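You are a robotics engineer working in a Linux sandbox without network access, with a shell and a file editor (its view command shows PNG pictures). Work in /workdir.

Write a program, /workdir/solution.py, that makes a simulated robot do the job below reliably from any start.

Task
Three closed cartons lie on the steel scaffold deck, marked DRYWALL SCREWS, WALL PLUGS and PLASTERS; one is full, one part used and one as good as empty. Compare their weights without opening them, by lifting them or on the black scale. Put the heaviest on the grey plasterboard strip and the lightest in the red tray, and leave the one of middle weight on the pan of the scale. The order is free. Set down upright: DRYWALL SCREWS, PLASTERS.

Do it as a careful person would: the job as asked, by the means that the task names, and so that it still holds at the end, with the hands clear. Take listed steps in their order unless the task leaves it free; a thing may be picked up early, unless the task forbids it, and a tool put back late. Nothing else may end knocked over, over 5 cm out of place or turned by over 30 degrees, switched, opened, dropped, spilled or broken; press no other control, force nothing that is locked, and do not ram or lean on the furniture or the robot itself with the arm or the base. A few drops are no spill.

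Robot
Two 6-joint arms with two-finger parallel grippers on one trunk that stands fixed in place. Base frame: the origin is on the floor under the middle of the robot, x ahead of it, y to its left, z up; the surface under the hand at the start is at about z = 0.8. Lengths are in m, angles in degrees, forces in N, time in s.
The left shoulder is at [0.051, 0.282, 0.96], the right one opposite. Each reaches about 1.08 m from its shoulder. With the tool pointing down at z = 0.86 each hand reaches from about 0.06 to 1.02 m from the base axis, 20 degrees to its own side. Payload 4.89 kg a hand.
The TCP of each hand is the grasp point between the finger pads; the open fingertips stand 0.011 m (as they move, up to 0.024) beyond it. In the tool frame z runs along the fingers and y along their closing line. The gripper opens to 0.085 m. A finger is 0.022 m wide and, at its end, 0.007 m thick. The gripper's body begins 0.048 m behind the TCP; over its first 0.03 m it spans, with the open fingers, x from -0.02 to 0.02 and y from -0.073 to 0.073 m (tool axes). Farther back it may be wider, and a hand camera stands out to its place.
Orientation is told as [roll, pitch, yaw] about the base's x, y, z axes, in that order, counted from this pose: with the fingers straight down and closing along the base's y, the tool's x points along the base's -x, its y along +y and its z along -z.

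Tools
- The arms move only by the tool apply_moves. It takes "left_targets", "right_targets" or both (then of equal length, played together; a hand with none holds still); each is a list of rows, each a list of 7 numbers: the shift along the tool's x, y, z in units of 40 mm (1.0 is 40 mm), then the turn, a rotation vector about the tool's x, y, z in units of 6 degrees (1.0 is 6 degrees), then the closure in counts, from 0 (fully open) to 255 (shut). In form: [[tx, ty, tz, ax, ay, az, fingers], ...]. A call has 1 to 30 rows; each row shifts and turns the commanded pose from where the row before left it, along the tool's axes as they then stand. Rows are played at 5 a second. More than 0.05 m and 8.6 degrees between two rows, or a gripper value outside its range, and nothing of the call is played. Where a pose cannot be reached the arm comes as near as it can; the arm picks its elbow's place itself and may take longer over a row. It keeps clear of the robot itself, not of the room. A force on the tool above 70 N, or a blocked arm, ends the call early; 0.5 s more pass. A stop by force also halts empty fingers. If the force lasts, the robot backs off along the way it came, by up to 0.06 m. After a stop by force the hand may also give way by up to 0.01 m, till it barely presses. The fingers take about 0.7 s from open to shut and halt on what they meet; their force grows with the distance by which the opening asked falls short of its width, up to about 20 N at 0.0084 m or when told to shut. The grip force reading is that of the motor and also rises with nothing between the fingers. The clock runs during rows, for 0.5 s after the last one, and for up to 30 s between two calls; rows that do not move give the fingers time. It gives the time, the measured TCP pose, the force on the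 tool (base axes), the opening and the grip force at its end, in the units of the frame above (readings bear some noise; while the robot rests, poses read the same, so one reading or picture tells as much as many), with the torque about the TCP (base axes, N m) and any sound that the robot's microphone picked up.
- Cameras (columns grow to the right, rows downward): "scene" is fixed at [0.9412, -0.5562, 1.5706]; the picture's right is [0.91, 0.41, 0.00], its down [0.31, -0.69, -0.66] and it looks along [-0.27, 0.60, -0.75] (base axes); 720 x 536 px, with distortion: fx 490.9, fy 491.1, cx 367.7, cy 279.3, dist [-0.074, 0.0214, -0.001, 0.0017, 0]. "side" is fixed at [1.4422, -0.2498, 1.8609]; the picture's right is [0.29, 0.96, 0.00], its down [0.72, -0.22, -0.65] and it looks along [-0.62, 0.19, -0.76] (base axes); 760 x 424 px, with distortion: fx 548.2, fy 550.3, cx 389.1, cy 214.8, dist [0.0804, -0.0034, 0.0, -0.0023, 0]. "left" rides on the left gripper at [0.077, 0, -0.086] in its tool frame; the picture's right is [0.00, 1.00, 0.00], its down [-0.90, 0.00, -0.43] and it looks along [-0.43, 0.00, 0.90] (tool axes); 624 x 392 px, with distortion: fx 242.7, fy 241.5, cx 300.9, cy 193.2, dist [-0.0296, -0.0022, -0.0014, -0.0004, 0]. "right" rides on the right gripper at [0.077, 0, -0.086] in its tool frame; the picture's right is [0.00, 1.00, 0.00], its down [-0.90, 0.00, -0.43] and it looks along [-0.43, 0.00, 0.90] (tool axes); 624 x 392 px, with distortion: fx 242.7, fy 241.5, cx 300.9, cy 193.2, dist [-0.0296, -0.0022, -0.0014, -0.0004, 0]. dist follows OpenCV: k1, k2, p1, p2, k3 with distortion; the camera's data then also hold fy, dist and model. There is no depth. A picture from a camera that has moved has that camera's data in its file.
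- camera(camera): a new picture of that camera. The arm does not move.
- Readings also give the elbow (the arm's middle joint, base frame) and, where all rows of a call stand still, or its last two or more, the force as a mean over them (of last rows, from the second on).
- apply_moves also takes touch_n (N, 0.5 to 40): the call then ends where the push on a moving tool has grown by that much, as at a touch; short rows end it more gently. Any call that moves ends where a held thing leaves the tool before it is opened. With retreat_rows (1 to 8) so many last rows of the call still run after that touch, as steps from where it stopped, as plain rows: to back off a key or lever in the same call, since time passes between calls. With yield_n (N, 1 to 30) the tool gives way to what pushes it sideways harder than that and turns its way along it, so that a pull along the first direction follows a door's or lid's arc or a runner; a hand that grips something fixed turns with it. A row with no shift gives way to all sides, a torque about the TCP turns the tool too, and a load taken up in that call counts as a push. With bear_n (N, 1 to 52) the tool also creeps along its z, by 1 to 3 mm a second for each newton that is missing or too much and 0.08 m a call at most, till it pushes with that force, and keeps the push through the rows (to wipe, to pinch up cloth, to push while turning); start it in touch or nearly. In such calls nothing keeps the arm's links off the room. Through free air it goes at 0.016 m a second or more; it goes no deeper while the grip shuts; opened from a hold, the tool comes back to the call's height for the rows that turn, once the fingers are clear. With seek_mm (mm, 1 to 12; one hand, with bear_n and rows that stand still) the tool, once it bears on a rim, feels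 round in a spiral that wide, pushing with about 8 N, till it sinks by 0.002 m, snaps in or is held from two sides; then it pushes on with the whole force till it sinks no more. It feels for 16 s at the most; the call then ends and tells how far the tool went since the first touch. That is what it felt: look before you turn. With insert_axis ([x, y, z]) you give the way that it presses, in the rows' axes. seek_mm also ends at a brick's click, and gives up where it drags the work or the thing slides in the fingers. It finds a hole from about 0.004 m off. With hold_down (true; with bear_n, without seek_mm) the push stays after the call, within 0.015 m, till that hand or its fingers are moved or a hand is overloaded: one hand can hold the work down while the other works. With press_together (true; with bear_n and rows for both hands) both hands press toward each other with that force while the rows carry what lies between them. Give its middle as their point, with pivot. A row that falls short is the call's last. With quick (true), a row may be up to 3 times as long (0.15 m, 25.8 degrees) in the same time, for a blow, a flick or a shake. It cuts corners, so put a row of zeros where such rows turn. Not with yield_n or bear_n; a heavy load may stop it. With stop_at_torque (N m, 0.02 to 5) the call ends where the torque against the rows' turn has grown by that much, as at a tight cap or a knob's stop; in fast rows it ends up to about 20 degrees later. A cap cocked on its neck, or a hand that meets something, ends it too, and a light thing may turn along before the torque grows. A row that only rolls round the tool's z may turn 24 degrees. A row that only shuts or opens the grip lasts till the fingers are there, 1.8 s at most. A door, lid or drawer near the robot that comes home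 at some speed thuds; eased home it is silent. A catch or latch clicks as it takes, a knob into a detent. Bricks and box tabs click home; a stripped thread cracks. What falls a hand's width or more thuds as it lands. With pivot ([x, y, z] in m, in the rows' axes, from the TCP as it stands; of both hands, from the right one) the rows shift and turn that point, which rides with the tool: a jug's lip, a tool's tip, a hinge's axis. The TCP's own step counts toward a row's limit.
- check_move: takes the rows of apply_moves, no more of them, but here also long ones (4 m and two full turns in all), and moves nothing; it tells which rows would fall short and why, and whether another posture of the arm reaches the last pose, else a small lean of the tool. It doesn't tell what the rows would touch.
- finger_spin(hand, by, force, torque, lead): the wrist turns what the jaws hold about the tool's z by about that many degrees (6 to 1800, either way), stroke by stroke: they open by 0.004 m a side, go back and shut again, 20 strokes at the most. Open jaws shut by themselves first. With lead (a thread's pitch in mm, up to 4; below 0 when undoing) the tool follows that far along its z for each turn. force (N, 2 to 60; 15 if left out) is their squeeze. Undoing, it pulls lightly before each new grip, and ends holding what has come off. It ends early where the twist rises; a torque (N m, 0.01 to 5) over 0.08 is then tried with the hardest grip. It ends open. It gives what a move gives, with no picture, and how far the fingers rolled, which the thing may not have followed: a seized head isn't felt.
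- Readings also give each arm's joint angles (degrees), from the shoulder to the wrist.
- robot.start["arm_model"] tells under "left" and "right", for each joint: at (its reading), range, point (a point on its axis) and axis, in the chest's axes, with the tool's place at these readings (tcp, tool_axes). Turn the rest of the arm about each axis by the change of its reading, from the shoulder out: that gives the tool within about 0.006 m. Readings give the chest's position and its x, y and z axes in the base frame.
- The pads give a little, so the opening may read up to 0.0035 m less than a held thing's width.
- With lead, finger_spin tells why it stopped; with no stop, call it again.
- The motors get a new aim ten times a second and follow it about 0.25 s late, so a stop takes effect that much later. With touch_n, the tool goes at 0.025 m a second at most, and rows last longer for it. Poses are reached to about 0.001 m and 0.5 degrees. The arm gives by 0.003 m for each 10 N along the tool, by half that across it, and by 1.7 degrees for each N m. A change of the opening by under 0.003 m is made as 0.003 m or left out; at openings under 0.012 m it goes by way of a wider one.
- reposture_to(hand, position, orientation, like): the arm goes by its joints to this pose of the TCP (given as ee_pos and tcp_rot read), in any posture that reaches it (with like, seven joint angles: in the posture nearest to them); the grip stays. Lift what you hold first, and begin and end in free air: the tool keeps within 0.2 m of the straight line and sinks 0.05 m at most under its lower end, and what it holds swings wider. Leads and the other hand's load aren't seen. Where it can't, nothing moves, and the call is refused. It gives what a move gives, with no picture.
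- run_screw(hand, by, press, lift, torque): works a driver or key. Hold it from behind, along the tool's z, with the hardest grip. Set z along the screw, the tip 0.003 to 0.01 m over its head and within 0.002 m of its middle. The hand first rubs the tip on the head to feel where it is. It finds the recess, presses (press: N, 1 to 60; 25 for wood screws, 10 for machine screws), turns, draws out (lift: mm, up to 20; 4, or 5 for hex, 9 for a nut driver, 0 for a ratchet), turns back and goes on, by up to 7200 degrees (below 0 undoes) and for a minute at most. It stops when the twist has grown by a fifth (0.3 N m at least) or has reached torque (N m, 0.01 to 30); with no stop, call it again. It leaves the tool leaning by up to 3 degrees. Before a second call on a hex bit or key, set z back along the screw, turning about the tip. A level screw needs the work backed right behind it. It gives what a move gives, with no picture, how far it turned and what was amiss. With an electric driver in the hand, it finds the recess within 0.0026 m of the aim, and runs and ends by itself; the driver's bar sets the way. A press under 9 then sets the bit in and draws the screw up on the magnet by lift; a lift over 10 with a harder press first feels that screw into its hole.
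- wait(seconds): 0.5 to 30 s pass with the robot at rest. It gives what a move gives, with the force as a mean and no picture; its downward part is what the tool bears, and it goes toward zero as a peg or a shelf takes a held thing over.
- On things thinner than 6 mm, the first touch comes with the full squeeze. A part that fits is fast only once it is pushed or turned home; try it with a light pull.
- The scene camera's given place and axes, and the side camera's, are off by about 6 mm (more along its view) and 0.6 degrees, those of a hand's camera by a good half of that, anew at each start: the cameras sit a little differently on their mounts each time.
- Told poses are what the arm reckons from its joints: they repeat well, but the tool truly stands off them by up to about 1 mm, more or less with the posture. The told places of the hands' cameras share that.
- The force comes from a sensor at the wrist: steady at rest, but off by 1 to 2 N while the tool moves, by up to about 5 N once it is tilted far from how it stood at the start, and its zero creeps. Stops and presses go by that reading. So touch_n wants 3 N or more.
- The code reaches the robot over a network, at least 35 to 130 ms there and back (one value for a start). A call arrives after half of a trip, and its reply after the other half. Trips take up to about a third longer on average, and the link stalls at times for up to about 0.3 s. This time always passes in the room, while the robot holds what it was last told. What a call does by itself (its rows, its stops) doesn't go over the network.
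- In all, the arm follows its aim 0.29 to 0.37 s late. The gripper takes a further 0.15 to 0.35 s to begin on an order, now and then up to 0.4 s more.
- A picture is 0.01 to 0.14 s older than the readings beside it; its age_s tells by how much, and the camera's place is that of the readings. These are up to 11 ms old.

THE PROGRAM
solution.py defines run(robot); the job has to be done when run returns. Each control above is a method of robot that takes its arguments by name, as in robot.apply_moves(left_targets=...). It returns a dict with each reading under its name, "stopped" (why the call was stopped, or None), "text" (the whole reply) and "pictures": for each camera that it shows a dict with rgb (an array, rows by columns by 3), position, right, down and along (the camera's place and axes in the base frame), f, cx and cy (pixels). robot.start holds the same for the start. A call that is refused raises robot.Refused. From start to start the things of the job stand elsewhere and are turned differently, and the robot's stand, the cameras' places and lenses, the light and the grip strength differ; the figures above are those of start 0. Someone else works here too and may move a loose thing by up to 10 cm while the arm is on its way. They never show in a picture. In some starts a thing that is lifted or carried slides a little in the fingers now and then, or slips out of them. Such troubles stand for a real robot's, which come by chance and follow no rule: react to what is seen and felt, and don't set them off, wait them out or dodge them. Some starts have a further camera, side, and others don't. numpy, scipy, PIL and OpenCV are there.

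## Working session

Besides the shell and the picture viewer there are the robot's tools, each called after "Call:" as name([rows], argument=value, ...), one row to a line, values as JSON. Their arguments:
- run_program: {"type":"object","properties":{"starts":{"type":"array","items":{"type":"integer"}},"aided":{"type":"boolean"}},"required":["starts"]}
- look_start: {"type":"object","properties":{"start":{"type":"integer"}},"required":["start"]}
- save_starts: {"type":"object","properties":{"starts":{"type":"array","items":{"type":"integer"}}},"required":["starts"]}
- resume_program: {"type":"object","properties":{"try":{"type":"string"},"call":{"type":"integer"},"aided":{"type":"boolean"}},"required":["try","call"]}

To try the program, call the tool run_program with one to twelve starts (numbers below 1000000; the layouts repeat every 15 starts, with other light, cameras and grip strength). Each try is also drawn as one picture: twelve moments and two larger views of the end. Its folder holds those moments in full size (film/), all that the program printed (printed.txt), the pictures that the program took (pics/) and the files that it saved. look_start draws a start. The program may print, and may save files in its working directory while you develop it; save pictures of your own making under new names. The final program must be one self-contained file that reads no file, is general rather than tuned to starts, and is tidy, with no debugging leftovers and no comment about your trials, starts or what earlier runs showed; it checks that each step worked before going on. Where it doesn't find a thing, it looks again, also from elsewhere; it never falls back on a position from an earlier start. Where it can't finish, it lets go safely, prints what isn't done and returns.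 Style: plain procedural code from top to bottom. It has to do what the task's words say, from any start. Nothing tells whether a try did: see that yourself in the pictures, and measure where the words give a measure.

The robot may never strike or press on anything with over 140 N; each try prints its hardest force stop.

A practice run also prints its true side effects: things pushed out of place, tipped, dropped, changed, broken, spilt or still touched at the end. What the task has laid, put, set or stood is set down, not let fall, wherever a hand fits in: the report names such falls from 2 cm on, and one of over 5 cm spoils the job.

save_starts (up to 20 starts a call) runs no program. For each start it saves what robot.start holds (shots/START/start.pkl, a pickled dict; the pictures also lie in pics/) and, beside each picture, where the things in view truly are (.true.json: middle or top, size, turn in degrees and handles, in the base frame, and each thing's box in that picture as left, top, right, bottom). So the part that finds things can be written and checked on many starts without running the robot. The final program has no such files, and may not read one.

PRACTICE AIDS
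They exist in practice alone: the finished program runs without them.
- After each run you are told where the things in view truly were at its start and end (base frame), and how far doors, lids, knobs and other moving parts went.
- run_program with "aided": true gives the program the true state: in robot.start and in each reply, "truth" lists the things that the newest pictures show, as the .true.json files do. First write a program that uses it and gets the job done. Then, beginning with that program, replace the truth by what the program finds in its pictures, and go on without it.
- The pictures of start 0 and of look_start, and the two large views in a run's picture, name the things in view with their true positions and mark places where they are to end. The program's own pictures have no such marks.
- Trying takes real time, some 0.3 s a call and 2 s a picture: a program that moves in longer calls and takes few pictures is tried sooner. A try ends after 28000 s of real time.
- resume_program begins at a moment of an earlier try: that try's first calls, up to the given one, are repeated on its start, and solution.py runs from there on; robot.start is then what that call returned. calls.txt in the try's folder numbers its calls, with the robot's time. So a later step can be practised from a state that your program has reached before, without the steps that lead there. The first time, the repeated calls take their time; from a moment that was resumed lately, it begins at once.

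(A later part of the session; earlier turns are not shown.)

```bash
cd /workdir; sed -n 760,1100p dev/main.py
```

```text
            seen = sighting(S.things, view, other, known, known[2, 3])
            if seen and seen.evidence > 15 and alike(seen.pose, known, 0.02, 10):
                S.things[other] = seen.pose
    return True


# ---------------------------------------------------------------- planning

def gripper_room(S, name, tools, opening):
    points = placed(tools, np.vstack(gripper_shape(opening)))
    return np.minimum(room_around(S, name, points), points[..., 2].min(-1) - DECK + 0.003)


def crowding(room):
    """The cost of leaving the gripper only this much room."""
    return np.where(room < -0.002, np.inf, 250 * np.maximum(0.008 - room, 0) + AWKWARD_COST * (room < LEAST_ROOM))


def usable(name, hand, cartons, grasps):
    """Whether the hand can hold the carton so, both where it rests and lifted clear."""
    tools = cartons @ grasps
    lift = np.maximum(DECK + CLUTTER_HEIGHT + 0.025 + half_height(name, cartons) - cartons[..., 2, 3], 0.03)
    return within_reach(hand, tools) & within_reach(hand, at_height(tools, tools[..., 2, 3] + lift))


def grasp_options(S, name):
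    """Every way to take the carton where it is, cheapest first. A grasp is the tool's pose in the carton's frame."""
    carton, size, options = S.things[name], SIZE[name], []
    faces = np.vstack([np.eye(3), -np.eye(3)])
    steepest, least_rise = (45, -0.2) if is_tipped(carton) else (30, 0.7)
    lean, along, overlap = lattice(range(-steepest, steepest + 1, 15), np.arange(-2, 3) * 0.008, OVERLAPS).T
    for up, closing in product(faces[faces @ carton[2, :3] >= least_rise], faces):
        width, height = np.abs([closing, up]) @ size
        if closing @ up or width > FULL_OPENING - 0.004:
            continue
        ahead = np.cross(closing, up)
        opening = min(width + 0.014, FULL_OPENING)
        grasps = pose_of(np.column_stack([ahead, closing, up]) @ turn('y', lean) @ TOOL_DOWN,
                         np.outer(along, ahead) + np.outer(height / 2 - overlap + finger_length(width), up))
        tools = carton @ grasps
        rooms = gripper_room(S, name, tools, opening)
        costs = (np.abs(lean) / 15 + 50 * np.abs(along) + 50 * (OVERLAPS[0] - overlap) + crowding(rooms)
                 + AWKWARD_COST * (opening - width < 0.008) + np.abs(angles_of(tools)[:, 2]) / 400)
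        if is_tipped(carton):  # held far from its middle, it would swing in the fingers when turned
            costs += 300 * np.maximum(np.linalg.norm(grasps[:, :3, 3], axis=1) - 0.03, 0)
        for failed in S.failed_grasps:
            offsets = tools[:, :3, 3] - failed[:3, 3]
            costs += 2 * alike(tools, failed, 0.006, 10)
            costs += 3 * (np.linalg.norm(offsets[:, :2], axis=1) < 0.04) * (offsets[:, 2] < -0.003)
        costs[distance_to(name, np.eye(4), placed(grasps, gripper_shape(opening)[1])).min(1) < 0.008] = np.inf
        for hand in SIDE:
            for k in np.flatnonzero(np.isfinite(costs) & usable(name, hand, carton, grasps)):
                options.append(SimpleNamespace(name=name, hand=hand, grasp=grasps[k], width=width, opening=opening,
                                               room=rooms[k], cost=costs[k] + 0.2 * (hand != S.last_hand)))
    return sorted(options, key=lambda option: option.cost)


def free_goals(S, name, poses, costs):
    """Those resting poses that keep clear of the other things, with their costs."""
    points = placed(poses, carton_shape(name))
    floors = points[..., 2].min(1, keepdims=True)
    points[..., 2] = np.maximum(points[..., 2], floors + 0.012)
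    keep = room_around(S, name, points) > 0.006
    return poses[keep], costs[keep]


def middle_of(S, place):
    return at_height(S.things[place] @ pose_of(position=(0, PAN_OFFSET * (place == SCALE), 0)), floor_of(place))


def goals_on(S, name, place):
    """Upright poses on a place, squared with it and near its middle."""
    yaws, along = lattice((0, 180) if place == STRIP else (0, 90, 180, 270),
                          np.linspace(-0.8, 0.8, 9) * TOLERANCE[place][0]).T
    poses = middle_of(S, place) @ pose_of(turn('z', yaws), np.outer(along, (1, 0, 0)) + SIZE[name] * (0, 0, 0.5))
    return free_goals(S, name, poses, 60 * np.abs(along))


def goals_on_deck(S, name, attitudes):
    """Poses on the bare deck, within the span of the things first seen on it and in reach of both arms."""
    spots = lattice(*(np.arange(low, high, 0.02) for low, high in zip(S.span.min(0), S.span.max(0))), [DECK + 0.14])
    inside = depth_in_span(S, spots)
    keep = np.all([inside > -0.02] + [within_reach(hand, tool_pose(spots)) for hand in SIDE], 0)
    turned = np.concatenate([headings(30) @ attitude for attitude in attitudes])
    poses = pose_of(turned[:, None], spots[keep]).reshape(-1, 4, 4)
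    poses = at_height(poses, DECK + half_height(name, poses))
    poses, costs = free_goals(S, name, poses, np.tile(20 * np.maximum(0.07 - inside[keep], 0), len(turned)))
    costs += 10 * np.maximum(poses[:, 0, 2], 0)  # with its top facing away, a carton is hard to stand up
    cartons = [distance_to(other, pose, placed(poses, carton_shape(name))).min(1)
               for other, pose in S.things.items() if other != name and other in CARTONS]
    return poses, costs + 100 * np.maximum(0.06 - np.min(cartons + [np.ones(len(poses))], 0), 0)


def best_goal(S, option, start, goals):
    """The cheapest of the goals to which this grasp can bring the carton, as (cost, pose)."""
    poses, costs = goals
    keep = usable(option.name, option.hand, poses, option.grasp) if len(poses) else []
    if not np.any(keep):
        return np.inf, None
    poses, tools = poses[keep], poses[keep] @ option.grasp
    costs = (costs[keep] + np.abs(angles_of(tools) - angles_of(start @ option.grasp)).sum(1) / 300
             + np.linalg.norm(poses[:, :3, 3] - start[:3, 3], axis=1))
    few = np.argsort(costs)[:40]
    costs = costs[few] + crowding(gripper_room(S, option.name, tools[few], option.opening))
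    return costs.min(), poses[few[costs.argmin()]] if np.isfinite(costs.min()) else None


def plan(S, name, goals, place=None):
    """The cheapest grasp and goal for moving a carton, or None. Having to carry it high costs extra."""
    best, start = None, S.things[name]
    for option in grasp_options(S, name):
        if best and option.cost >= best.cost:
            break
        cost, goal = best_goal(S, option, start, goals)
        if option.cost + cost < (best.cost if best else np.inf):
            best = SimpleNamespace(**{**vars(option), 'cost': option.cost + cost, 'goal': goal, 'place': place,
                                      'is_detour': False})
    if best:
        best.cost += 50 * lowest_route(S, best, start @ best.grasp, best.goal @ best.grasp)[0]
    return best


def stands_in(S, name, place):
    if name not in S.things or place not in S.things or name in S.unsettled:
        return False
    local = np.linalg.inv(middle_of(S, place)) @ S.things[name]
    offset = local[:3, 3] - SIZE[name] * (0, 0, 0.5)
    return local[2, 2] > 0.99 and np.all(np.abs(offset) < (*TOLERANCE[place], 0.01))


def destinations(S):
    return dict(zip(sorted(S.weights, key=S.weights.get, reverse=True), PLACES)) if len(S.weights) == 3 else {}


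def detours(S, name, extra_cost):
    """Moves to a free spot on the deck. A tipped carton is turned upright there, or on end as a first step."""
    pose, jobs = S.things[name], []
    stages = [[np.eye(3)]]
    if is_tipped(pose):
        stages += [[turn('y', 90), turn('y', -90)], [laid_flat(pose)[0][:3, :3]]]
    for stage, attitudes in enumerate(stages if S.detours[name] < MOST_DETOURS else []):
        job = plan(S, name, goals_on_deck(S, name, attitudes))
        if job:
            job.cost += DETOUR_COST * (1 + S.detours[name]) + 7 * stage + extra_cost
            job.is_detour = True
            jobs.append(job)
    return jobs


def next_job(S):
    """What to move next: weigh, else deliver, else bring a carton into better reach or out of the way."""
    known = [name for name in CARTONS if name in S.things]
    if len(S.weights) < 3:
        pending = [name for name in known if name not in S.weights]
        jobs = [plan(S, name, (S.things[name][None], np.zeros(1))) for name in pending
                if stands_upright(S.things, name)]
    else:
        wanted = {name: place for name, place in destinations(S).items() if name in known and place in S.things}
        pending = [name for name, place in wanted.items() if not stands_in(S, name, place)]
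        jobs = [plan(S, name, goals_on(S, name, wanted[name]), wanted[name]) for name in pending]
    if all(job.cost > DETOUR_COST for job in jobs if job):
        for name in known:
            shape = placed(S.things[name], carton_shape(name))
            if any(distance_to(other, S.things[other], shape).min() < 0.05 for other in pending):
                jobs += detours(S, name, 3 * (name not in pending))
    return min(filter(None, jobs), key=lambda job: job.cost, default=None)


# ---------------------------------------------------------------- handling a carton

def backed_off(tool, by):
    """The pose that much higher along the faces that the fingers close on."""
    way = (0, 0, 1) - tool[2, 1] * tool[:3, 1]
    return shifted(tool, by * way / way[2])


def approach(S, job):
    """Brings the open fingers just over the carton and measures it twice. True if the planned grasp still suits."""
    hand, name = job.hand, job.name
    go_to_station(S, 'left' if hand == 'right' else 'right', PARKED)
    S.opening[hand], S.last_hand = FULL_OPENING, hand
    for close in (False, True):
        expected = S.things[name]
        tool = expected @ job.grasp
        if close:
            S.opening[hand] = job.opening
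            top = expected[2, 3] + half_height(name, expected)
            arrived = move(S, hand, backed_off(tool, top + 0.032 - tool[2, 3]), 0.02, touch=6)
        else:
            arrived = travel(S, hand, shifted(tool, (0, 0, 0.07)))
        if not (arrived and look_closely(S, hand, name)):
            survey(S)
            return False
        if not alike(S.things[name], expected, *((0.005, 4) if close else (0.012, 8))):
            return False
    return gripper_room(S, name, S.things[name] @ job.grasp, job.opening) > min(job.room, LEAST_ROOM) - 0.0015


def take_hold(S, job):
    """Closes the fingers gently on the carton. True if they have it."""
    hand = job.hand
    tool = S.things[job.name] @ job.grasp
    move(S, hand, backed_off(tool, tool_of(S.now, hand)[2, 3] - tool[2, 3]), 0.01)
    move(S, hand, tool, 0.003, touch=5)
    if not alike(tool_of(S.now, hand), tool, 0.005, 3):
        S.failed_grasps += [tool, tool_of(S.now, hand)]
        return False
    job.empty_load = load_on(S, hand)
    set_jaws(S, hand, job.width - GENTLE_SQUEEZE)
    if not holding(S, hand) or abs(S.now[hand + '_width'] - job.width) > 0.005:
        S.failed_grasps.append(tool)
        return False
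    S.held = job
    return True


def lift_and_weigh(S, job):
    """Lifts the carton, gripping no harder than its weight needs. True if it hangs freely, so the weight is good."""
    hand = job.hand
    move_up(S, hand, 0.005, 0.005)
    first_feel = load_on(S, hand) - job.empty_load
    if max(first_feel, S.weights.get(job.name, 0)) > 2:
        force, squeeze = S.now[hand + '_grasp_force'], S.now[hand + '_width'] - S.opening[hand]
        further = np.clip(0.001 + squeeze * (FIRM_GRIP / max(force, 1) - 1), 0.003, 0.009)
        set_jaws(S, hand, S.opening[hand] - further)
    # The short move down shows that nothing bears the carton, and leaves the sensor lagging as in the empty reading.
    hangs = move_up(S, hand, 0.028, 0.01) and move_up(S, hand, -0.007, 0.004, touch=3.5)
    weight = load_on(S, hand) - job.empty_load
    if not (hangs and holding(S, hand) and weight > first_feel / 2 - 1.5):
        return False
    S.weights[job.name] = weight
    return True


def lower(S, hand, target):
    """Lowers the held carton until it rests. True if it is still held then, with the tool near the target's height."""
    def height():
        return tool_of(S.now, hand)[2, 3] - target[2, 3]
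    if holding(S, hand) and height() > 0.017:
        move(S, hand, shifted(target, (0, 0, 0.015)), 0.005, touch=3.5)
    before = np.inf
    while holding(S, hand) and 0.006 < height() < before - 0.003:  # a slide in the fingers also feels like a touch
        before = height()
        move(S, hand, shifted(target, (0, 0, -0.03)), 0.002, touch=3.5)
    return holding(S, hand) and -0.01 < height() < SLIDE_ALLOWANCE + 0.008


def let_go(S, hand, opening):
    set_jaws(S, hand, opening)
    S.held = None
    tool = tool_of(S.now, hand)
    move(S, hand, backed_off(tool, 0.065), 0.02)


def carry(S, job):
    """Brings the held carton over its goal, and follows the place if that has been moved. True if it is there."""
    hand, origin, cameras = job.hand, S.things[job.name], [*S.fixed_cameras, job.hand]
    for checked in range(3):
        if job.goal is None or not (travel(S, hand, job.goal @ job.grasp) and holding(S, hand)):
            return False
        if checked == 2 or job.place is None:
            return True
        if not new_places(S, views_of(S, take_pictures(S, cameras)), [job.place], 0.1, 0.035):
            return True
        if not travel(S, hand, origin @ job.grasp):  # out of the cameras' way, to measure the place
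            return False
        S.things.update(new_places(S, views_of(S, take_pictures(S, cameras)), [job.place]))
        job.goal = best_goal(S, job, origin, goals_on(S, job.name, job.place))[1]


def set_down(S, job):
    """Carries the carton to its goal and rests it there. True if it rests at about the right height."""
    return carry(S, job) and lower(S, job.hand, job.goal @ job.grasp)


def put_back(S, job):
    """Rests the held carton where it was. True if it rests at about the right height."""
    hand, target = job.hand, S.things[job.name] @ job.grasp
    if holding(S, hand) and not alike(at_height(tool_of(S.now, hand), target[2, 3]), target, 0.005, 3):
        if not travel(S, hand, target):
            target = at_height(tool_of(S.now, hand), DECK + 0.04)
    return lower(S, hand, target)


def do_job(S, job):
    """Takes and weighs a carton, brings it to its goal or else puts it back, and checks that it stands there."""
    name, rests = job.name, False
    if not approach(S, job):
        return
    if take_hold(S, job):
        weighed = lift_and_weigh(S, job)
        if weighed and (job.is_detour or job.place and job.place == destinations(S)[name]) and set_down(S, job):
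            S.things[name], rests = job.goal, True
            S.unsettled.discard(name)
            S.detours[name] += job.is_detour
        else:
            rests = put_back(S, job) and name not in S.unsettled
        if not rests:
            S.unsettled.add(name)
    let_go(S, job.hand, job.opening)
    if not (rests and stands_upright(S.things, name) and look_closely(S, job.hand, name)):
        survey(S)


def run(robot):
    S = SimpleNamespace(robot=robot, now=robot.start, things={}, weights={}, mounts={}, held=None, last_hand='right',
                        unsettled=set(), failed_grasps=[], detours=dict.fromkeys(CARTONS, 0),
                        opening=dict.fromkeys(SIDE, FULL_OPENING),
                        fixed_cameras=[camera for camera in robot.start['pictures'] if camera not in SIDE])
    try:
        survey(S)
        middles = [pose[:2, 3] for pose in S.things.values()] or [WORK_MIDDLE[:2]]
        S.span = cv2.convexHull(np.float32(middles))[:, 0]
        for _ in range(MOST_JOBS):
            job = next_job(S)
            if job is None:
                survey(S)
                job = next_job(S)
            if job is None:
                break
            do_job(S, job)
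    except (robot.Refused, RuntimeError) as trouble:
        print('Stopped early:', trouble)
        if S.held:
            lower(S, S.held.hand, at_height(tool_of(S.now, S.held.hand), DECK + 0.04))
            let_go(S, S.held.hand, S.held.opening)

    for name in [*CARTONS, *PLACES]:
        place = destinations(S).get(name)
        if name not in S.things:
            print(f'Not done: {name} was not found')
        elif name in CARTONS and place is None:
            print(f'Not done: {name} is not sorted, as not all cartons were weighed')
        elif name in CARTONS:
            outcome = 'Done' if stands_in(S, name, place) else 'Not done'
            print(f'{outcome}: {name} ({max(S.weights[name], 0):.1f} N) to the {place}')
```

```bash
cd /workdir; cat dev/wrap.py dev/rl.py dev/tr.sh dev/scen.py dev/t12.py dev/t18.py dev/t11.py; ls runs
```

```text
# ---- development wrapper
import pickle, time as _time
_NAME={SCREWS:'drywall screw box',PLUGS:'wall plug box',PLASTERS:'plaster box',STRIP:'plasterboard strip',SCALE:'bench scale',TRAY:'reject tray'}
_F=open('trace.txt','w'); _print=print
def print(*a):
    _print(*a,file=_F,flush=True)
    if str(a[0]).startswith(('Not','Stopped')): _print(*a)
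_CAP=600; _T={}; _S=[None]; _LOG=[]; _N=[0]
def _note(r,what):
    for t in r.get('truth',[]) or []:
        for n,k in _NAME.items():
            if t['name']==k:
                old=_T.get(n); S=_S[0]
                if old and not (S and S.held and S.held.name==n) and (np.linalg.norm(np.subtract(old['centre'],t['centre']))>.004 or abs((old['yaw']-t['yaw']+180)%360-180)>3):
                    print('   !! moved',n,old['centre'],old['yaw'],'->',t['centre'],t['yaw'],t['tilt'],what)
                _T[n]=t
class _Proxy:
    def __init__(s,robot): s._r=robot; s.start=robot.start; s.Refused=robot.Refused; _LOG.append(('start',{},robot.start)); _note(robot.start,'start')
    def __getattr__(s,k):
        def f(**kw):
            if _N[0]==_CAP: _N[0]+=1; raise RuntimeError('call cap')
            r=getattr(s._r,k)(**kw); _LOG.append((k,kw,r)); _N[0]+=1; _note(r,k)
            if k!='camera':
                S=_S[0]; h='left' if 'left_targets' in kw else 'right' if 'right_targets' in kw else S.last_hand; ex=''
                if S and S.held and S.held.name in _T:
                    t=_T[S.held.name]; tool=tool_of(r,S.held.hand); c=tool@np.linalg.inv(S.held.grasp)
                    ex='held %s tilt %s'%(np.round(1000*tool[:3,:3].T@(np.array(t['centre'])-c[:3,3])),t['tilt'])
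                import sys; fr=sys._getframe(1); names=[]
                while fr and len(names)<3: names.append(fr.f_code.co_name); fr=fr.f_back
                print(' ',_N[0],r['time_s'],h[0],'<'.join(n for n in names if n[0]!='_'),r[h+'_ee_pos'],r[h+'_tcp_rot'],'F',r[h+'_ft_force'],'w',r[h+'_width'],r[h+'_grasp_force'],ex,(r['stopped'] or '')[:70],[l[:150] for l in r['text'].split('\n') if ':' not in l or 'sound' in l or 'short' in l or 'reach' in l] or '')
            return r
        return f
def _err(S,names):
    out=[]
    for n in names:
        if n not in S.things: out.append(n[:6]+' MISSING')
        elif n in _T:
            p=S.things[n]; t=_T[n]; per=180 if n in (STRIP,TRAY) else 360
            out.append('%s %s y%.1f t%.0f/%s'%(n[:6],np.round(1000*(p[:3,3]-t['centre']),1),(np.degrees(np.arctan2(p[1,0],p[0,0]))-t['yaw']+per/2)%per-per/2,np.degrees(np.arccos(np.clip(p[2,2],-1,1))),t['tilt']))
        else: out.append('%s at %s up %s'%(n[:6],np.round(S.things[n][:3,3],3),np.round(S.things[n][2,:3],2)))
    return ' | '.join(out)
def _wrap(name,after):
    f=globals()[name]
    def _g(S,*a,**k):
        _S[0]=S; t0=_time.process_time(); r=f(S,*a,**k); m=after(S,r,*a)
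        if m: print(name.upper(),m,'%.1fs'%(_time.process_time()-t0))
        return r
    globals()[name]=_g
_wrap('survey',lambda S,r:_err(S,SIZE))
_wrap('look_closely',lambda S,r,h,n:'%s %s'%(r,_err(S,[n]+[c for c in CARTONS if c!=n])))
_wrap('new_places',lambda S,r,v,names,*a:'MOVED %s'%{k:np.round(p[:2,3],3) for k,p in r.items()} if r and all(k in S.things for k in r) else '')
_wrap('next_job',lambda S,j:'None' if j is None else '%s %s -> %s goal %s tool %s cost %.2f grasp %s room %.4f'%(j.name,j.hand,j.place,np.round(j.goal[:3,3],3),np.round(angles_of(j.goal@j.grasp)),j.cost,np.round(j.grasp[:3,3],3),gripper_room(S,j.name,S.things[j.name]@j.grasp,j.opening)))
_wrap('lower',lambda S,r,h,t:'%s %.4f'%(r,tool_of(S.now,h)[2,3]-t[2,3]))
_wrap('approach',lambda S,r,*a:'' if r else 'False')
_wrap('take_hold',lambda S,r,*a:'' if r else 'False')
_wrap('set_down',lambda S,r,*a:'' if r else 'False')
_wrap('put_back',lambda S,r,*a:'' if r else 'False')
_wrap('lift_and_weigh',lambda S,r,j:'%s weighs %.1f'%(j.name[:6],S.weights[j.name]) if r else 'False')
_run=run
def run(robot):
    try: _run(_Proxy(robot))
    finally:
        if type(robot).__name__!='Replay':
            for k,kw,r in _LOG:
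                for p in r.get('pictures',{}).values(): p['rgb']=cv2.imencode('.png',np.asarray(p['rgb']))[1]
            pickle.dump([(k,kw,dict(r)) for k,kw,r in _LOG],open('log.pkl','wb'))
"""offline access to a run's log"""
import pickle, cv2, numpy as np
from common import Rz
from main import *
NAME={SCREWS:'drywall screw box',PLUGS:'wall plug box',PLASTERS:'plaster box',STRIP:'plasterboard strip',SCALE:'bench scale',TRAY:'reject tray'}
np.set_printoptions(precision=3,suppress=True,linewidth=200)
def load_log(run):
    L=pickle.load(open(f'/workdir/runs/{run}/log.pkl','rb'))
    for k,kw,r in L:
        for p in r.get('pictures',{}).values():
            if p['rgb'].ndim<3: p['rgb']=cv2.imdecode(p['rgb'],1)
        if k=='camera': r.update({a:b for a,b in last.items() if a not in r and a not in('truth','pictures')})
        else: last=r
    return L
def truths(L,upto):
    T={}
    for k,kw,r in L[:upto+1]:
        for t in r.get('truth',[]) or []:
            for n,v in NAME.items():
                if t['name']==v: T[n]=t
    return T
def true_things(L,upto):
    return {n:pose_of(Rz(t['yaw']),t['centre']) for n,t in truths(L,upto).items()}
def state(L):
    S=SimpleNamespace(things={},weights={},mounts={},held=None,last_hand='right',unsettled=set(),failed_grasps=[],opening=dict.fromkeys(SIDE,FULL_OPENING))
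    for hand in SIDE:
        own=[(r['pictures'][hand],r) for k,kw,r in L[:10] if k in('start','camera') and hand in r['pictures'] and (k=='start' or kw['camera']==hand)]
        S.mounts[hand]=mount_error([(make_view(p),tool_of(r,hand)) for p,r in own])
    return S
def view_at(S,L,i):
    k,kw,r=L[i]; assert k=='camera',k
    return views_of(S,[(kw['camera'],r['pictures'][kw['camera']],r)])[0]
def tilt(p): return np.degrees(np.arccos(np.clip(p[2,2],-1,1)))
#!/bin/bash
# short digest of runs
for d in "$@"; do echo "== $d"; grep -E "!!|weighs|NEXT|False|stopped in|Not|Stopped|MISSING|MOVED|\['" $d/trace.txt | grep -v "UPDATE_PLACES False" | grep -v "move<lower" | grep -v "NEXT_JOB None" | sed 's/ grasp .*room/ room/; s/DRYWALL //; s/NEXT_JOB //; s/plasterboard //' | cut -c1-200; done

# ---- scenarios (practice only): leave a carton tipped or leaning, then let the program recover
import os,re
_SIG={0: [0.676, -0.043], 1: [0.64, 0.02], 2: [0.489, 0.012], 3: [0.613, 0.02], 4: [0.609, -0.078], 5: [0.558, 0.021], 6: [0.68, -0.061], 7: [0.678, 0.023], 8: [0.514, 0.026], 9: [0.566, -0.026], 10: [0.526, -0.067], 11: [0.624, -0.051], 12: [0.603, -0.026], 13: [0.615, -0.007], 14: [0.591, 0.01]}
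_next=next_job; _done=[False]
def _scenario(S):
    name,kind=_SCEN[min(_SIG,key=lambda n:np.linalg.norm(np.subtract(_SIG[n],_T[SCREWS]['centre'][:2])))]
    job=plan(S,name,(S.things[name][None],np.zeros(1)))
    while not approach(S,job): job=plan(S,name,(S.things[name][None],np.zeros(1)))
    assert take_hold(S,job) and lift_and_weigh(S,job); S.weights.pop(name,None)
    p=S.things[name]; h=job.hand
    if kind[0]=='roll':
        goal=shifted(p@pose_of(turn('x',kind[1])),(0,0,0.035))
    elif kind[0]=='on':
        _,other,dx,dy,yaw=kind
        goal=S.things[other]@pose_of(turn('z',yaw),(dx,dy,SIZE[other][2]/2+SIZE[name][2]/2))
        if not within_reach(h,goal@job.grasp): goal=goal@pose_of(turn('z',180))
    elif kind[0]=='tip':
        _,other,dx,dy,dz,roll=kind
        goal=pose_of(p[:3,:3]@turn('x',roll),S.things[other][:3,3]+(dx,dy,dz))
        if not within_reach(h,goal@job.grasp): goal=pose_of(p[:3,:3]@turn('x',-roll),goal[:3,3])
    travel(S,h,goal@job.grasp)
    if kind[0]!='on': move(S,h,goal@job.grasp,0.01,touch=4)
    else: lower(S,h,goal@job.grasp)
    S.unsettled.add(name); let_go(S,h,FULL_OPENING); print('SCENARIO set',name,kind); survey(S)
def next_job(S):
    if not _done[0]:
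        _done[0]=True; _scenario(S)
    return _next(S)
_SCEN={5:(SCREWS,('roll',52)),11:(SCREWS,('roll',-52)),3:(PLUGS,('on',SCALE,-0.10,0.02,90)),8:(SCREWS,('on',STRIP,0,-0.052,0)),
       0:(PLASTERS,('on',TRAY,0.0,0.085,90)),7:(PLUGS,('on',SCREWS,0.0,0.0,0))}
_SCEN.update({2:(PLASTERS,('tip',TRAY,0,0,0.05,50)),7:(PLUGS,('roll',56)),12:(PLASTERS,('tip',STRIP,-0.04,0.0,0.08,45))})
"""find_fallen on logged surveys"""
from rl import *
from t10 import surveys
import main as M, sys, time
CASES=[('009_start45',1,PLASTERS),('009_start45',2,PLASTERS),('009_start45',4,PLASTERS),('009_start50',1,SCREWS),('009_start50',3,SCREWS),('009_start50',5,SCREWS),('009_start50',6,SCREWS),('009_start50',7,SCREWS),
 ('009_start50',8,SCREWS),('009_start50',9,SCREWS),('009_start50',10,SCREWS),('009_start50',12,SCREWS),('009_start52',1,PLUGS),('009_start52',2,PLUGS),('009_start53',1,SCREWS),('009_start63',1,PLUGS),('009_start63',2,PLUGS),
 ('008_start39',3,PLASTERS),('008_start39',4,PLASTERS),('008_start39',5,PLASTERS),('008_start39',2,PLASTERS),('009_start41',1,SCREWS)]
import os
if not os.path.exists('cases.pkl'):
    out=[];cache={}
    for run,k,name in CASES:
        if run not in cache:
            L=load_log(run); S=state(L); sv=surveys(L); idx=sv[0]; T=true_things(L,idx[-1]); views=[view_at(S,L,i) for i in idx]
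            for v in views:
                if v.camera not in SIDE:
                    S.mounts[v.camera]=np.mean([T[n][:3,3]-s.pose[:3,3] for n in CARTONS for s in [sighting(T,v,n,T[n])] if s],0)
            cache={run:(L,S,sv)}
        L,S,sv=cache[run]; idx=sv[k]
        out.append((run,k,name,S.mounts,[(L[i][1]['camera'],L[i][2]['pictures'][L[i][1]['camera']],{a:b for a,b in L[i][2].items() if a!='pictures'}) for i in idx],true_things(L,idx[-1]),truths(L,idx[-1])))
    pickle.dump(out,open('cases.pkl','wb'))
cases=pickle.load(open('cases.pkl','rb'))
_bs=M.best_supported; last=[None]
def bs(s,*a):
    r=_bs(s,*a); last[0]=r; return r
M.best_supported=bs
if __name__=='__main__':
  for run,k,name,mounts,pics,things,T in cases[int(sys.argv[1])::2]:
    S=SimpleNamespace(mounts=mounts,held=None); views=views_of(S,pics)
    others={n:p for n,p in things.items() if n!=name}
    for n in CARTONS:
        if n!=name:
            for v in views: hide_bands(v,n,things[n])
    t0=time.time(); p=find_fallen(others,views,name,0.78)
    msg='None' if p is None else '%s t%.0f/%d'%(np.round(1000*(p[:3,3]-T[name]['centre'])),tilt(p),T[name]['tilt'])
    det='' if p is None else ' '.join('%s:%s'%(v.camera[:2],','.join('%.2f/%d'%(l[0],s[0]*a) for f in faces_of(name,32) for a in [pixel_area(v,f,p)] for l,s in [correlation(v,f,p[None])] if a*s[0]>150)) for v in views)
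    print(run[4:],k,name[:6],msg,[round(s.evidence) for s in last[0]],det,'%.0fs'%(time.time()-t0),flush=True)
"""groups that find_fallen weighs: true and false ones"""
from rl import *
import main as M, sys, time
cases=pickle.load(open('cases.pkl','rb'))
L=load_log('011_start45'); S=state(L); idx=[i for i,(k,kw,r) in enumerate(L) if k=='camera' and 32<=i<=72]
for sub in (idx[:5],idx[:12],idx):
    cases.append(('011_start45',len(sub),PLASTERS,S.mounts,[(L[i][1]['camera'],L[i][2]['pictures'][L[i][1]['camera']],{a:b for a,b in L[i][2].items() if a!='pictures'}) for i in sub],true_things(L,72),truths(L,72)))
_jf=M.joint_fit; _ev=M.evidence_for
for run,k,name,mounts,pics,things,T in cases[int(sys.argv[1])::2]:
    S=SimpleNamespace(mounts=mounts,held=None); views=views_of(S,pics)
    others={n:p for n,p in things.items() if n!=name}
    for n in CARTONS:
        if n!=name:
            for v in views: hide_bands(v,n,things[n])
    rec=[]
    def jf(n,g):
        p=_jf(n,g); ls=sorted([(round(float(l[0]),2),int(s[0]*a)) for v in views for f in faces_of(name,32) for a in [pixel_area(v,f,p)] for l,s in [correlation(v,f,p[None])] if a*s[0]>200 and s[0]>.4 and l[0]>.62],reverse=True)
        rec.append((np.linalg.norm(p[:3,3]-T[name]['centre']),sum(_ev(v,name,p,.7) for v in views),ls)); return p
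    M.joint_fit=jf; M.evidence_for=lambda v,n,p,l=0.68: 0 if l>.7 else _ev(v,n,p,l)
    find_fallen(others,views,name,0.78)
    print(run[4:],k,name[:6],len(views),'views')
    for d,e,ls in rec:
        if len(ls)>1: print('     ','TRUE ' if d<.02 else 'false %.2f'%d,'e%.0f'%e,ls[:5])
from rl import *
import sys
L=load_log(sys.argv[1]); idx=eval(sys.argv[2]); name=eval(sys.argv[3])
S=state(L); T=truths(L,idx[-1]); c=np.array(T[name]['centre'])
tiles=[]
for i in idx:
    v=view_at(S,L,i); rgb=L[i][2]['pictures'][L[i][1]['camera']]['rgb']
    u=project(v,c[None])[0]; r=0.13*v.fx/np.linalg.norm(c-v.position)
    M=np.array([[160/r,0,160-160*u[0]/r],[0,160/r,160-160*u[1]/r]],float)
    tiles.append(cv2.warpAffine(rgb,M,(320,320),flags=cv2.INTER_CUBIC))
while len(tiles)%3: tiles.append(0*tiles[0])
cv2.imwrite('a.jpg',np.vstack([np.hstack(tiles[k:k+3]) for k in range(0,len(tiles),3)])[...,::-1])
002_start0
003_start4
004_start1
004_start13
004_start4
004_start6
005_start20
005_start21
005_start22
005_start23
005_start24
005_start25
005_start26
005_start27
005_start28
005_start29
005_start30
005_start31
006_start32
006_start43
007_start34
007_start39
007_start42
007_start46
007_start47
007_start48
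008_start39
008_start42
008_start46
009_start41
009_start45
009_start50
009_start52
009_start53
009_start63
010_start105
010_start106
010_start107
010_start108
010_start109
010_start110
011_start45
011_start50
011_start53
011_start62
011_start67
011_start72
012_start45
012_start50
012_start53
012_start62
013_start111
013_start112
013_start113
013_start114
013_start115
013_start116
013_start117
013_start118
013_start119
013_start120
013_start121
013_start122
014_start111
014_start114
014_start118
015_start114
```

```bash
cd /workdir/dev; ./tr.sh ../runs/014_start111 ../runs/014_start118 | head -120; ls ../runs/015_start114 ../runs/013_start111
```

```text
== ../runs/014_start111
WALL PLUGS right -> None goal [ 0.584 -0.229  0.83 ] tool [ 0. -0. 18.] cost 0.26 room 0.0145 0.1s
LIFT_AND_WEIGH WALL P weighs 5.0 0.0s
PLASTERS right -> None goal [0.719 0.038 0.83 ] tool [  0.  -0. -88.] cost 0.43 room 0.0158 0.1s
LIFT_AND_WEIGH PLASTE weighs 0.5 0.0s
SCREWS right -> None goal [ 0.681 -0.06   0.84 ] tool [ 0. -0. -2.] cost 0.62 room 0.0143 0.0s
LIFT_AND_WEIGH DRYWAL weighs 10.8 0.0s
SCREWS right -> strip goal [ 0.875 -0.07   0.856] tool [ 0. -0. 59.] cost 1.02 room 0.0081 0.5s
  83 158.3 r move<move_up<lift_and_weigh [0.6802, -0.0612, 0.8839] [0.1, -0.1, -2.1] F [0.7, 0.1, -9.2] w 0.0739 25.0 held [ 1.  0. 34.] tilt 0 stopped in row 3 (right hand): the force on the tool cha
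LIFT_AND_WEIGH False 0.0s
SCREWS right -> strip goal [ 0.875 -0.07   0.856] tool [ 0. -0. 59.] cost 1.06 room 0.0079 0.5s
LIFT_AND_WEIGH DRYWAL weighs 11.0 0.0s
PLASTERS right -> red tray goal [ 0.881 -0.34   0.835] tool [  0.  -0. -89.] cost 2.66 room 0.0158 0.3s
LIFT_AND_WEIGH PLASTE weighs 0.2 0.0s
   !! moved red tray [0.88, -0.34, 0.825] 0.0 -> [0.886, -0.351, 0.825] 2.0 0 apply_moves
   !! moved red tray [0.886, -0.351, 0.825] 2.0 -> [0.884, -0.346, 0.825] 1.0 0 apply_moves
LOOK_CLOSELY False PLASTE [  0.7 -33.3  -9. ] y80.7 t0/90 | DRYWAL [ 0.8 -1.8  0. ] y0.1 t0/1 | WALL P [-0.5  1.1  0. ] y0.3 t0/0 0.2s
WALL PLUGS left -> scale goal [0.672 0.241 0.848] tool [ 0. -0. -0.] cost 1.94 room 0.0145 0.3s
LIFT_AND_WEIGH WALL P weighs 5.1 0.0s
  198 426.0 l move<travel<carry [0.6287, -0.1185, 0.878] [-1.0, -0.1, 13.5] F [0.0, 0.5, 2.6] w 0.0636 0.2 held [ 20. -19.  48.] tilt 0 stopped in row 7 (left hand): the held thing left the tool; the 
SET_DOWN False 0.1s
LOWER False 0.0479 0.0s
PUT_BACK False 0.0s
WALL PLUGS left -> None goal [ 0.724 -0.02   0.855] tool [ 0. 45. 60.] cost 33.18 room 0.0043 2.2s
Stopped early: call cap
Not done: WALL PLUGS (5.1 N) to the scale
Not done: PLASTERS (0.2 N) to the red tray
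== ../runs/014_start118
SCREWS right -> None goal [ 0.618 -0.006  0.84 ] tool [ 0. -0. 40.] cost 0.31 room 0.0345 0.1s
LIFT_AND_WEIGH DRYWAL weighs 10.8 0.0s
WALL PLUGS right -> None goal [ 0.63  -0.181  0.83 ] tool [  0.  -0. -63.] cost 0.37 room 0.0145 0.1s
LIFT_AND_WEIGH WALL P weighs 5.1 0.0s
PLASTERS right -> None goal [0.65  0.101 0.83 ] tool [ 0. -0. -0.] cost 2.82 room 0.0068 0.0s
LIFT_AND_WEIGH PLASTE weighs 0.0 0.0s
SCREWS right -> strip goal [ 0.876 -0.021  0.856] tool [  0. -15.  60.] cost 2.19 room 0.0321 0.6s
LIFT_AND_WEIGH DRYWAL weighs 11.4 0.0s
PLASTERS right -> red tray goal [ 0.885 -0.29   0.835] tool [ 0. -0.  0.] cost 2.57 room 0.0158 0.3s
LIFT_AND_WEIGH PLASTE weighs 0.3 0.0s
WALL PLUGS left -> scale goal [0.674 0.291 0.848] tool [  0.  -0. -90.] cost 2.06 room 0.0145 0.1s
LIFT_AND_WEIGH WALL P weighs 4.9 0.0s
  138 253.6 l move<travel<carry [0.6414, -0.0566, 0.8767] [-0.5, -0.1, -70.5] F [-1.0, 1.5, 1.9] w 0.068 0.1 held [-18.  -6.  47.] tilt 0 stopped in row 7 (left hand): the held thing left the tool; th
SET_DOWN False 0.1s
LOWER False 0.0466 0.0s
PUT_BACK False 0.0s
WALL PLUGS left -> scale goal [0.674 0.291 0.848] tool [  0.  -0. -90.] cost 1.57 room 0.0145 0.1s
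LIFT_AND_WEIGH WALL P weighs 5.2 0.0s
LOOK_CLOSELY False WALL P [-0.5 -0.5  0. ] y0.1 t0/0 | DRYWAL [2.5 2.8 0. ] y0.7 t0/1 | PLASTE [ 0.9 -0.4  1. ] y-0.7 t0/0 0.3s
../runs/013_start111:
calls.txt
film
film.png
pics
printed.txt
solution.py

../runs/015_start114:
calls.txt
film
film.png
printed.txt
solution.py
```

```bash
cd /workdir/dev; cat ../runs/015_start114/printed.txt | head -40; grep -n "set_jaws" ../runs/014_start114/trace.txt | cut -c1-220 | head -30
```

```text
0.037 0.0372 0.0 [0.7267, 0.1095, 0.835] None
  later 0.0372 0.1
0.034 0.0364 5.5 [0.7267, 0.1095, 0.8352] None
  later 0.0364 6.1
15:  19 44.3 r set_jaws<take_hold [0.5662, -0.026, 0.8495] [-0.3, 0.3, 16.4] F [0.7, -1.7, 1.7] w 0.0748 6.4   
18:  22 48.6 r set_jaws<lift_and_weigh [0.5661, -0.0258, 0.851] [-0.2, 0.4, 16.4] F [0.2, -0.7, -10.6] w 0.0736 27.8 held [ 0. -0. -0.] tilt 0  
26:  28 59.4 r set_jaws<let_go<do_job [0.5661, -0.0256, 0.8509] [0.0, -0.3, 16.4] F [0.0, -0.5, 0.1] w 0.0852 0.2 held [-1. -1.  1.] tilt 0  
38:  39 79.3 r set_jaws<take_hold [0.6557, -0.185, 0.8298] [0.0, -0.1, 80.4] F [1.2, -0.2, 0.3] w 0.0744 6.6   
41:  42 83.6 r set_jaws<lift_and_weigh [0.6563, -0.1845, 0.8331] [0.0, -0.1, 80.4] F [0.2, -0.5, -4.9] w 0.0736 25.8 held [ 1.  0. -0.] tilt 0  
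49:  48 94.5 r set_jaws<let_go<do_job [0.6558, -0.185, 0.8304] [0.0, -0.1, 79.9] F [0.1, -0.6, 0.6] w 0.0852 0.0 held [ 1. -0.  0.] tilt 0  
62:  60 117.2 l set_jaws<take_hold [0.7912, 0.2004, 0.8348] [-0.4, -0.1, -31.0] F [-1.3, -0.2, 0.7] w 0.0396 5.5   
72:  68 131.1 l set_jaws<let_go<do_job [0.7913, 0.2004, 0.8346] [0.1, -0.1, -31.0] F [-0.5, 0.1, 0.7] w 0.054 0.0 held [ 1. -0. -1.] tilt 0  
84:  79 151.1 l set_jaws<take_hold [0.5698, -0.0242, 0.85] [-0.2, -0.2, 16.9] F [0.0, -1.5, 1.9] w 0.0744 6.7   
87:  82 155.4 l set_jaws<lift_and_weigh [0.5694, -0.0239, 0.8509] [-0.1, -0.2, 17.0] F [-0.1, 0.2, -10.1] w 0.0736 27.2 held [ 4. -0. -0.] tilt 0  
97:  93 172.3 l set_jaws<let_go<do_job [0.8237, -0.0231, 0.8712] [-0.3, 0.0, 59.9] F [-0.1, -0.2, 0.9] w 0.0852 0.0 held [2. 1. 5.] tilt 1  
110:  104 192.4 l set_jaws<take_hold [0.656, -0.1829, 0.8289] [0.0, 0.0, 79.7] F [-0.6, -0.1, 0.9] w 0.0724 0.0   
112:  105 193.7 l set_jaws<let_go<do_job [0.656, -0.1829, 0.8289] [0.0, 0.0, 79.7] F [-0.7, 0.0, 0.8] w 0.0852 0.1   
129:  126 239.2 l set_jaws<take_hold [0.6082, -0.1009, 0.8311] [-0.2, -0.1, 79.5] F [-0.1, 0.6, 0.6] w 0.0744 5.8   
132:  129 243.5 l set_jaws<lift_and_weigh [0.608, -0.1009, 0.8338] [0.0, -0.1, 79.5] F [-0.4, 0.0, -4.9] w 0.0736 26.0 held [2. 1. 2.] tilt 0  
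142:  135 254.1 l set_jaws<let_go<do_job [0.6126, 0.0729, 0.8766] [0.0, 0.1, 84.4] F [0.0, -0.1, 0.9] w 0.0852 0.1 held [17. -3. 47.] tilt 0  
158:  155 299.0 l set_jaws<take_hold [0.614, 0.0583, 0.8296] [-0.1, -0.2, 84.1] F [-0.8, 0.0, 0.7] w 0.0744 6.0   
161:  158 303.4 l set_jaws<lift_and_weigh [0.614, 0.0584, 0.8332] [-0.1, -0.2, 84.1] F [-1.1, -0.7, -4.3] w 0.0736 26.8 held [ 2. -0.  0.] tilt 0  
171:  164 314.0 l set_jaws<let_go<do_job [0.6195, 0.2122, 0.8952] [-0.3, 0.2, 88.5] F [-0.2, 0.2, 0.4] w 0.0852 0.2 held [51.  1. 47.] tilt 0  
187:  184 358.1 l set_jaws<take_hold [0.6166, 0.1627, 0.8496] [0.3, 0.9, 82.5] F [0.6, -0.3, 2.3] w 0.0744 6.3   
190:  187 362.4 l set_jaws<lift_and_weigh [0.6164, 0.163, 0.8529] [0.4, 0.8, 82.6] F [-0.6, -0.4, -4.5] w 0.0736 26.3 held [1. 0. 2.] tilt 0  
201:  199 378.8 l set_jaws<let_go<do_job [0.6219, 0.2882, 0.8558] [-0.2, -0.2, 90.4] F [0.2, -0.7, 0.3] w 0.0852 0.1 held [ 1. -0.  8.] tilt 0  
213:  210 399.7 l set_jaws<take_hold [0.7906, 0.2002, 0.8358] [0.4, 0.3, -31.7] F [-0.2, 0.5, 0.8] w 0.0396 6.2   
225:  220 417.1 l set_jaws<let_go<do_job [0.7286, 0.1096, 0.856] [0.5, -0.3, -30.0] F [-0.4, -0.5, 0.9] w 0.054 0.0 held [ 2. -1. 21.] tilt 0  
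```

```bash
cd /workdir/runs; head -c 1500 013_start114/calls.txt; echo; wc -l 013_start11[148]/calls.txt; cat 013_start11[148]/printed.txt; cat 015_start114/solution.py; cat 015_start114/calls.txt | tail -8
```

```text
1 2.5 s apply_moves
2 2.5 s camera
3 5.0 s apply_moves
4 5.0 s camera
5 7.3 s apply_moves
6 7.4 s camera
7 9.7 s apply_moves
8 9.7 s camera
9 9.8 s camera
10 9.8 s camera
11 26.5 s apply_moves
12 29.2 s apply_moves
13 29.2 s camera
14 31.4 s apply_moves
15 31.4 s camera
16 33.4 s apply_moves
17 38.8 s apply_moves
18 40.2 s wait
19 41.5 s apply_moves
20 43.1 s apply_moves
21 44.5 s wait
22 45.8 s apply_moves
23 47.6 s apply_moves
24 49.3 s apply_moves
25 50.7 s wait
26 52.6 s apply_moves
27 55.2 s apply_moves
28 56.4 s apply_moves
29 58.5 s apply_moves
30 58.6 s camera
31 60.5 s apply_moves
32 63.6 s apply_moves
33 63.6 s camera
34 66.3 s apply_moves
35 66.3 s camera
36 68.1 s apply_moves
37 73.6 s apply_moves
38 74.9 s wait
39 76.2 s apply_moves
40 77.9 s apply_moves
41 79.2 s wait
42 80.5 s apply_moves
43 82.4 s apply_moves
44 84.1 s apply_moves
45 85.4 s wait
46 87.3 s apply_moves
47 89.8 s apply_moves
48 91.1 s apply_moves
49 93.2 s apply_moves
50 93.2 s camera
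51 95.2 s apply_moves
52 98.6 s apply_moves
53 101.7 s apply_moves
54 101.8 s camera
55 104.3 s apply_moves
56 104.3 s camera
57 106.0 s apply_moves
58 111.1 s apply_moves
59 112.4 s wait
60 113.7 s apply_moves
61 115.4 s apply_moves
62 116.7 s wait
63 118.6 s apply_moves
64 120.3 s apply_moves
65 121.6 s wait
66 123.3 s apply_moves
67 126.3 s apply_moves
68 127.6 s apply_moves
69 129.7 s apply_moves
70 129.7 s camera
71 132.2 s apply_moves
72 135.1 s apply_moves
73 135.2 s camera
74 137.4 s apply_moves
75 137.4 s c
 1353 013_start111/calls.txt
  895 013_start114/calls.txt
  623 013_start118/calls.txt
 2871 total
Done: DRYWALL SCREWS (10.8 N) to the plasterboard strip
Not done: WALL PLUGS (4.8 N) to the scale
Not done: PLASTERS (0.7 N) to the red tray
Done: DRYWALL SCREWS (10.6 N) to the plasterboard strip
Done: WALL PLUGS (6.0 N) to the scale
Not done: PLASTERS (1.3 N) to the red tray
Not done: DRYWALL SCREWS (11.1 N) to the plasterboard strip
Done: WALL PLUGS (4.5 N) to the scale
Not done: PLASTERS (0.7 N) to the red tray
def run(robot):
    for o in (0.037,0.034):
        r=robot.apply_moves(right_targets=[[0]*6+[round(255*(1-o/0.085))]]); print(o,r['right_width'],r['right_grasp_force'],r['right_ee_pos'],r['stopped'])
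        r=robot.wait(seconds=1); print('  later',r['right_width'],r['right_grasp_force'])
196 358.8 s camera
197 360.7 s apply_moves
198 365.8 s apply_moves
199 367.1 s wait
200 368.4 s apply_moves
201 369.9 s wait
202 371.4 s apply_moves
203 373.0 s wait
```

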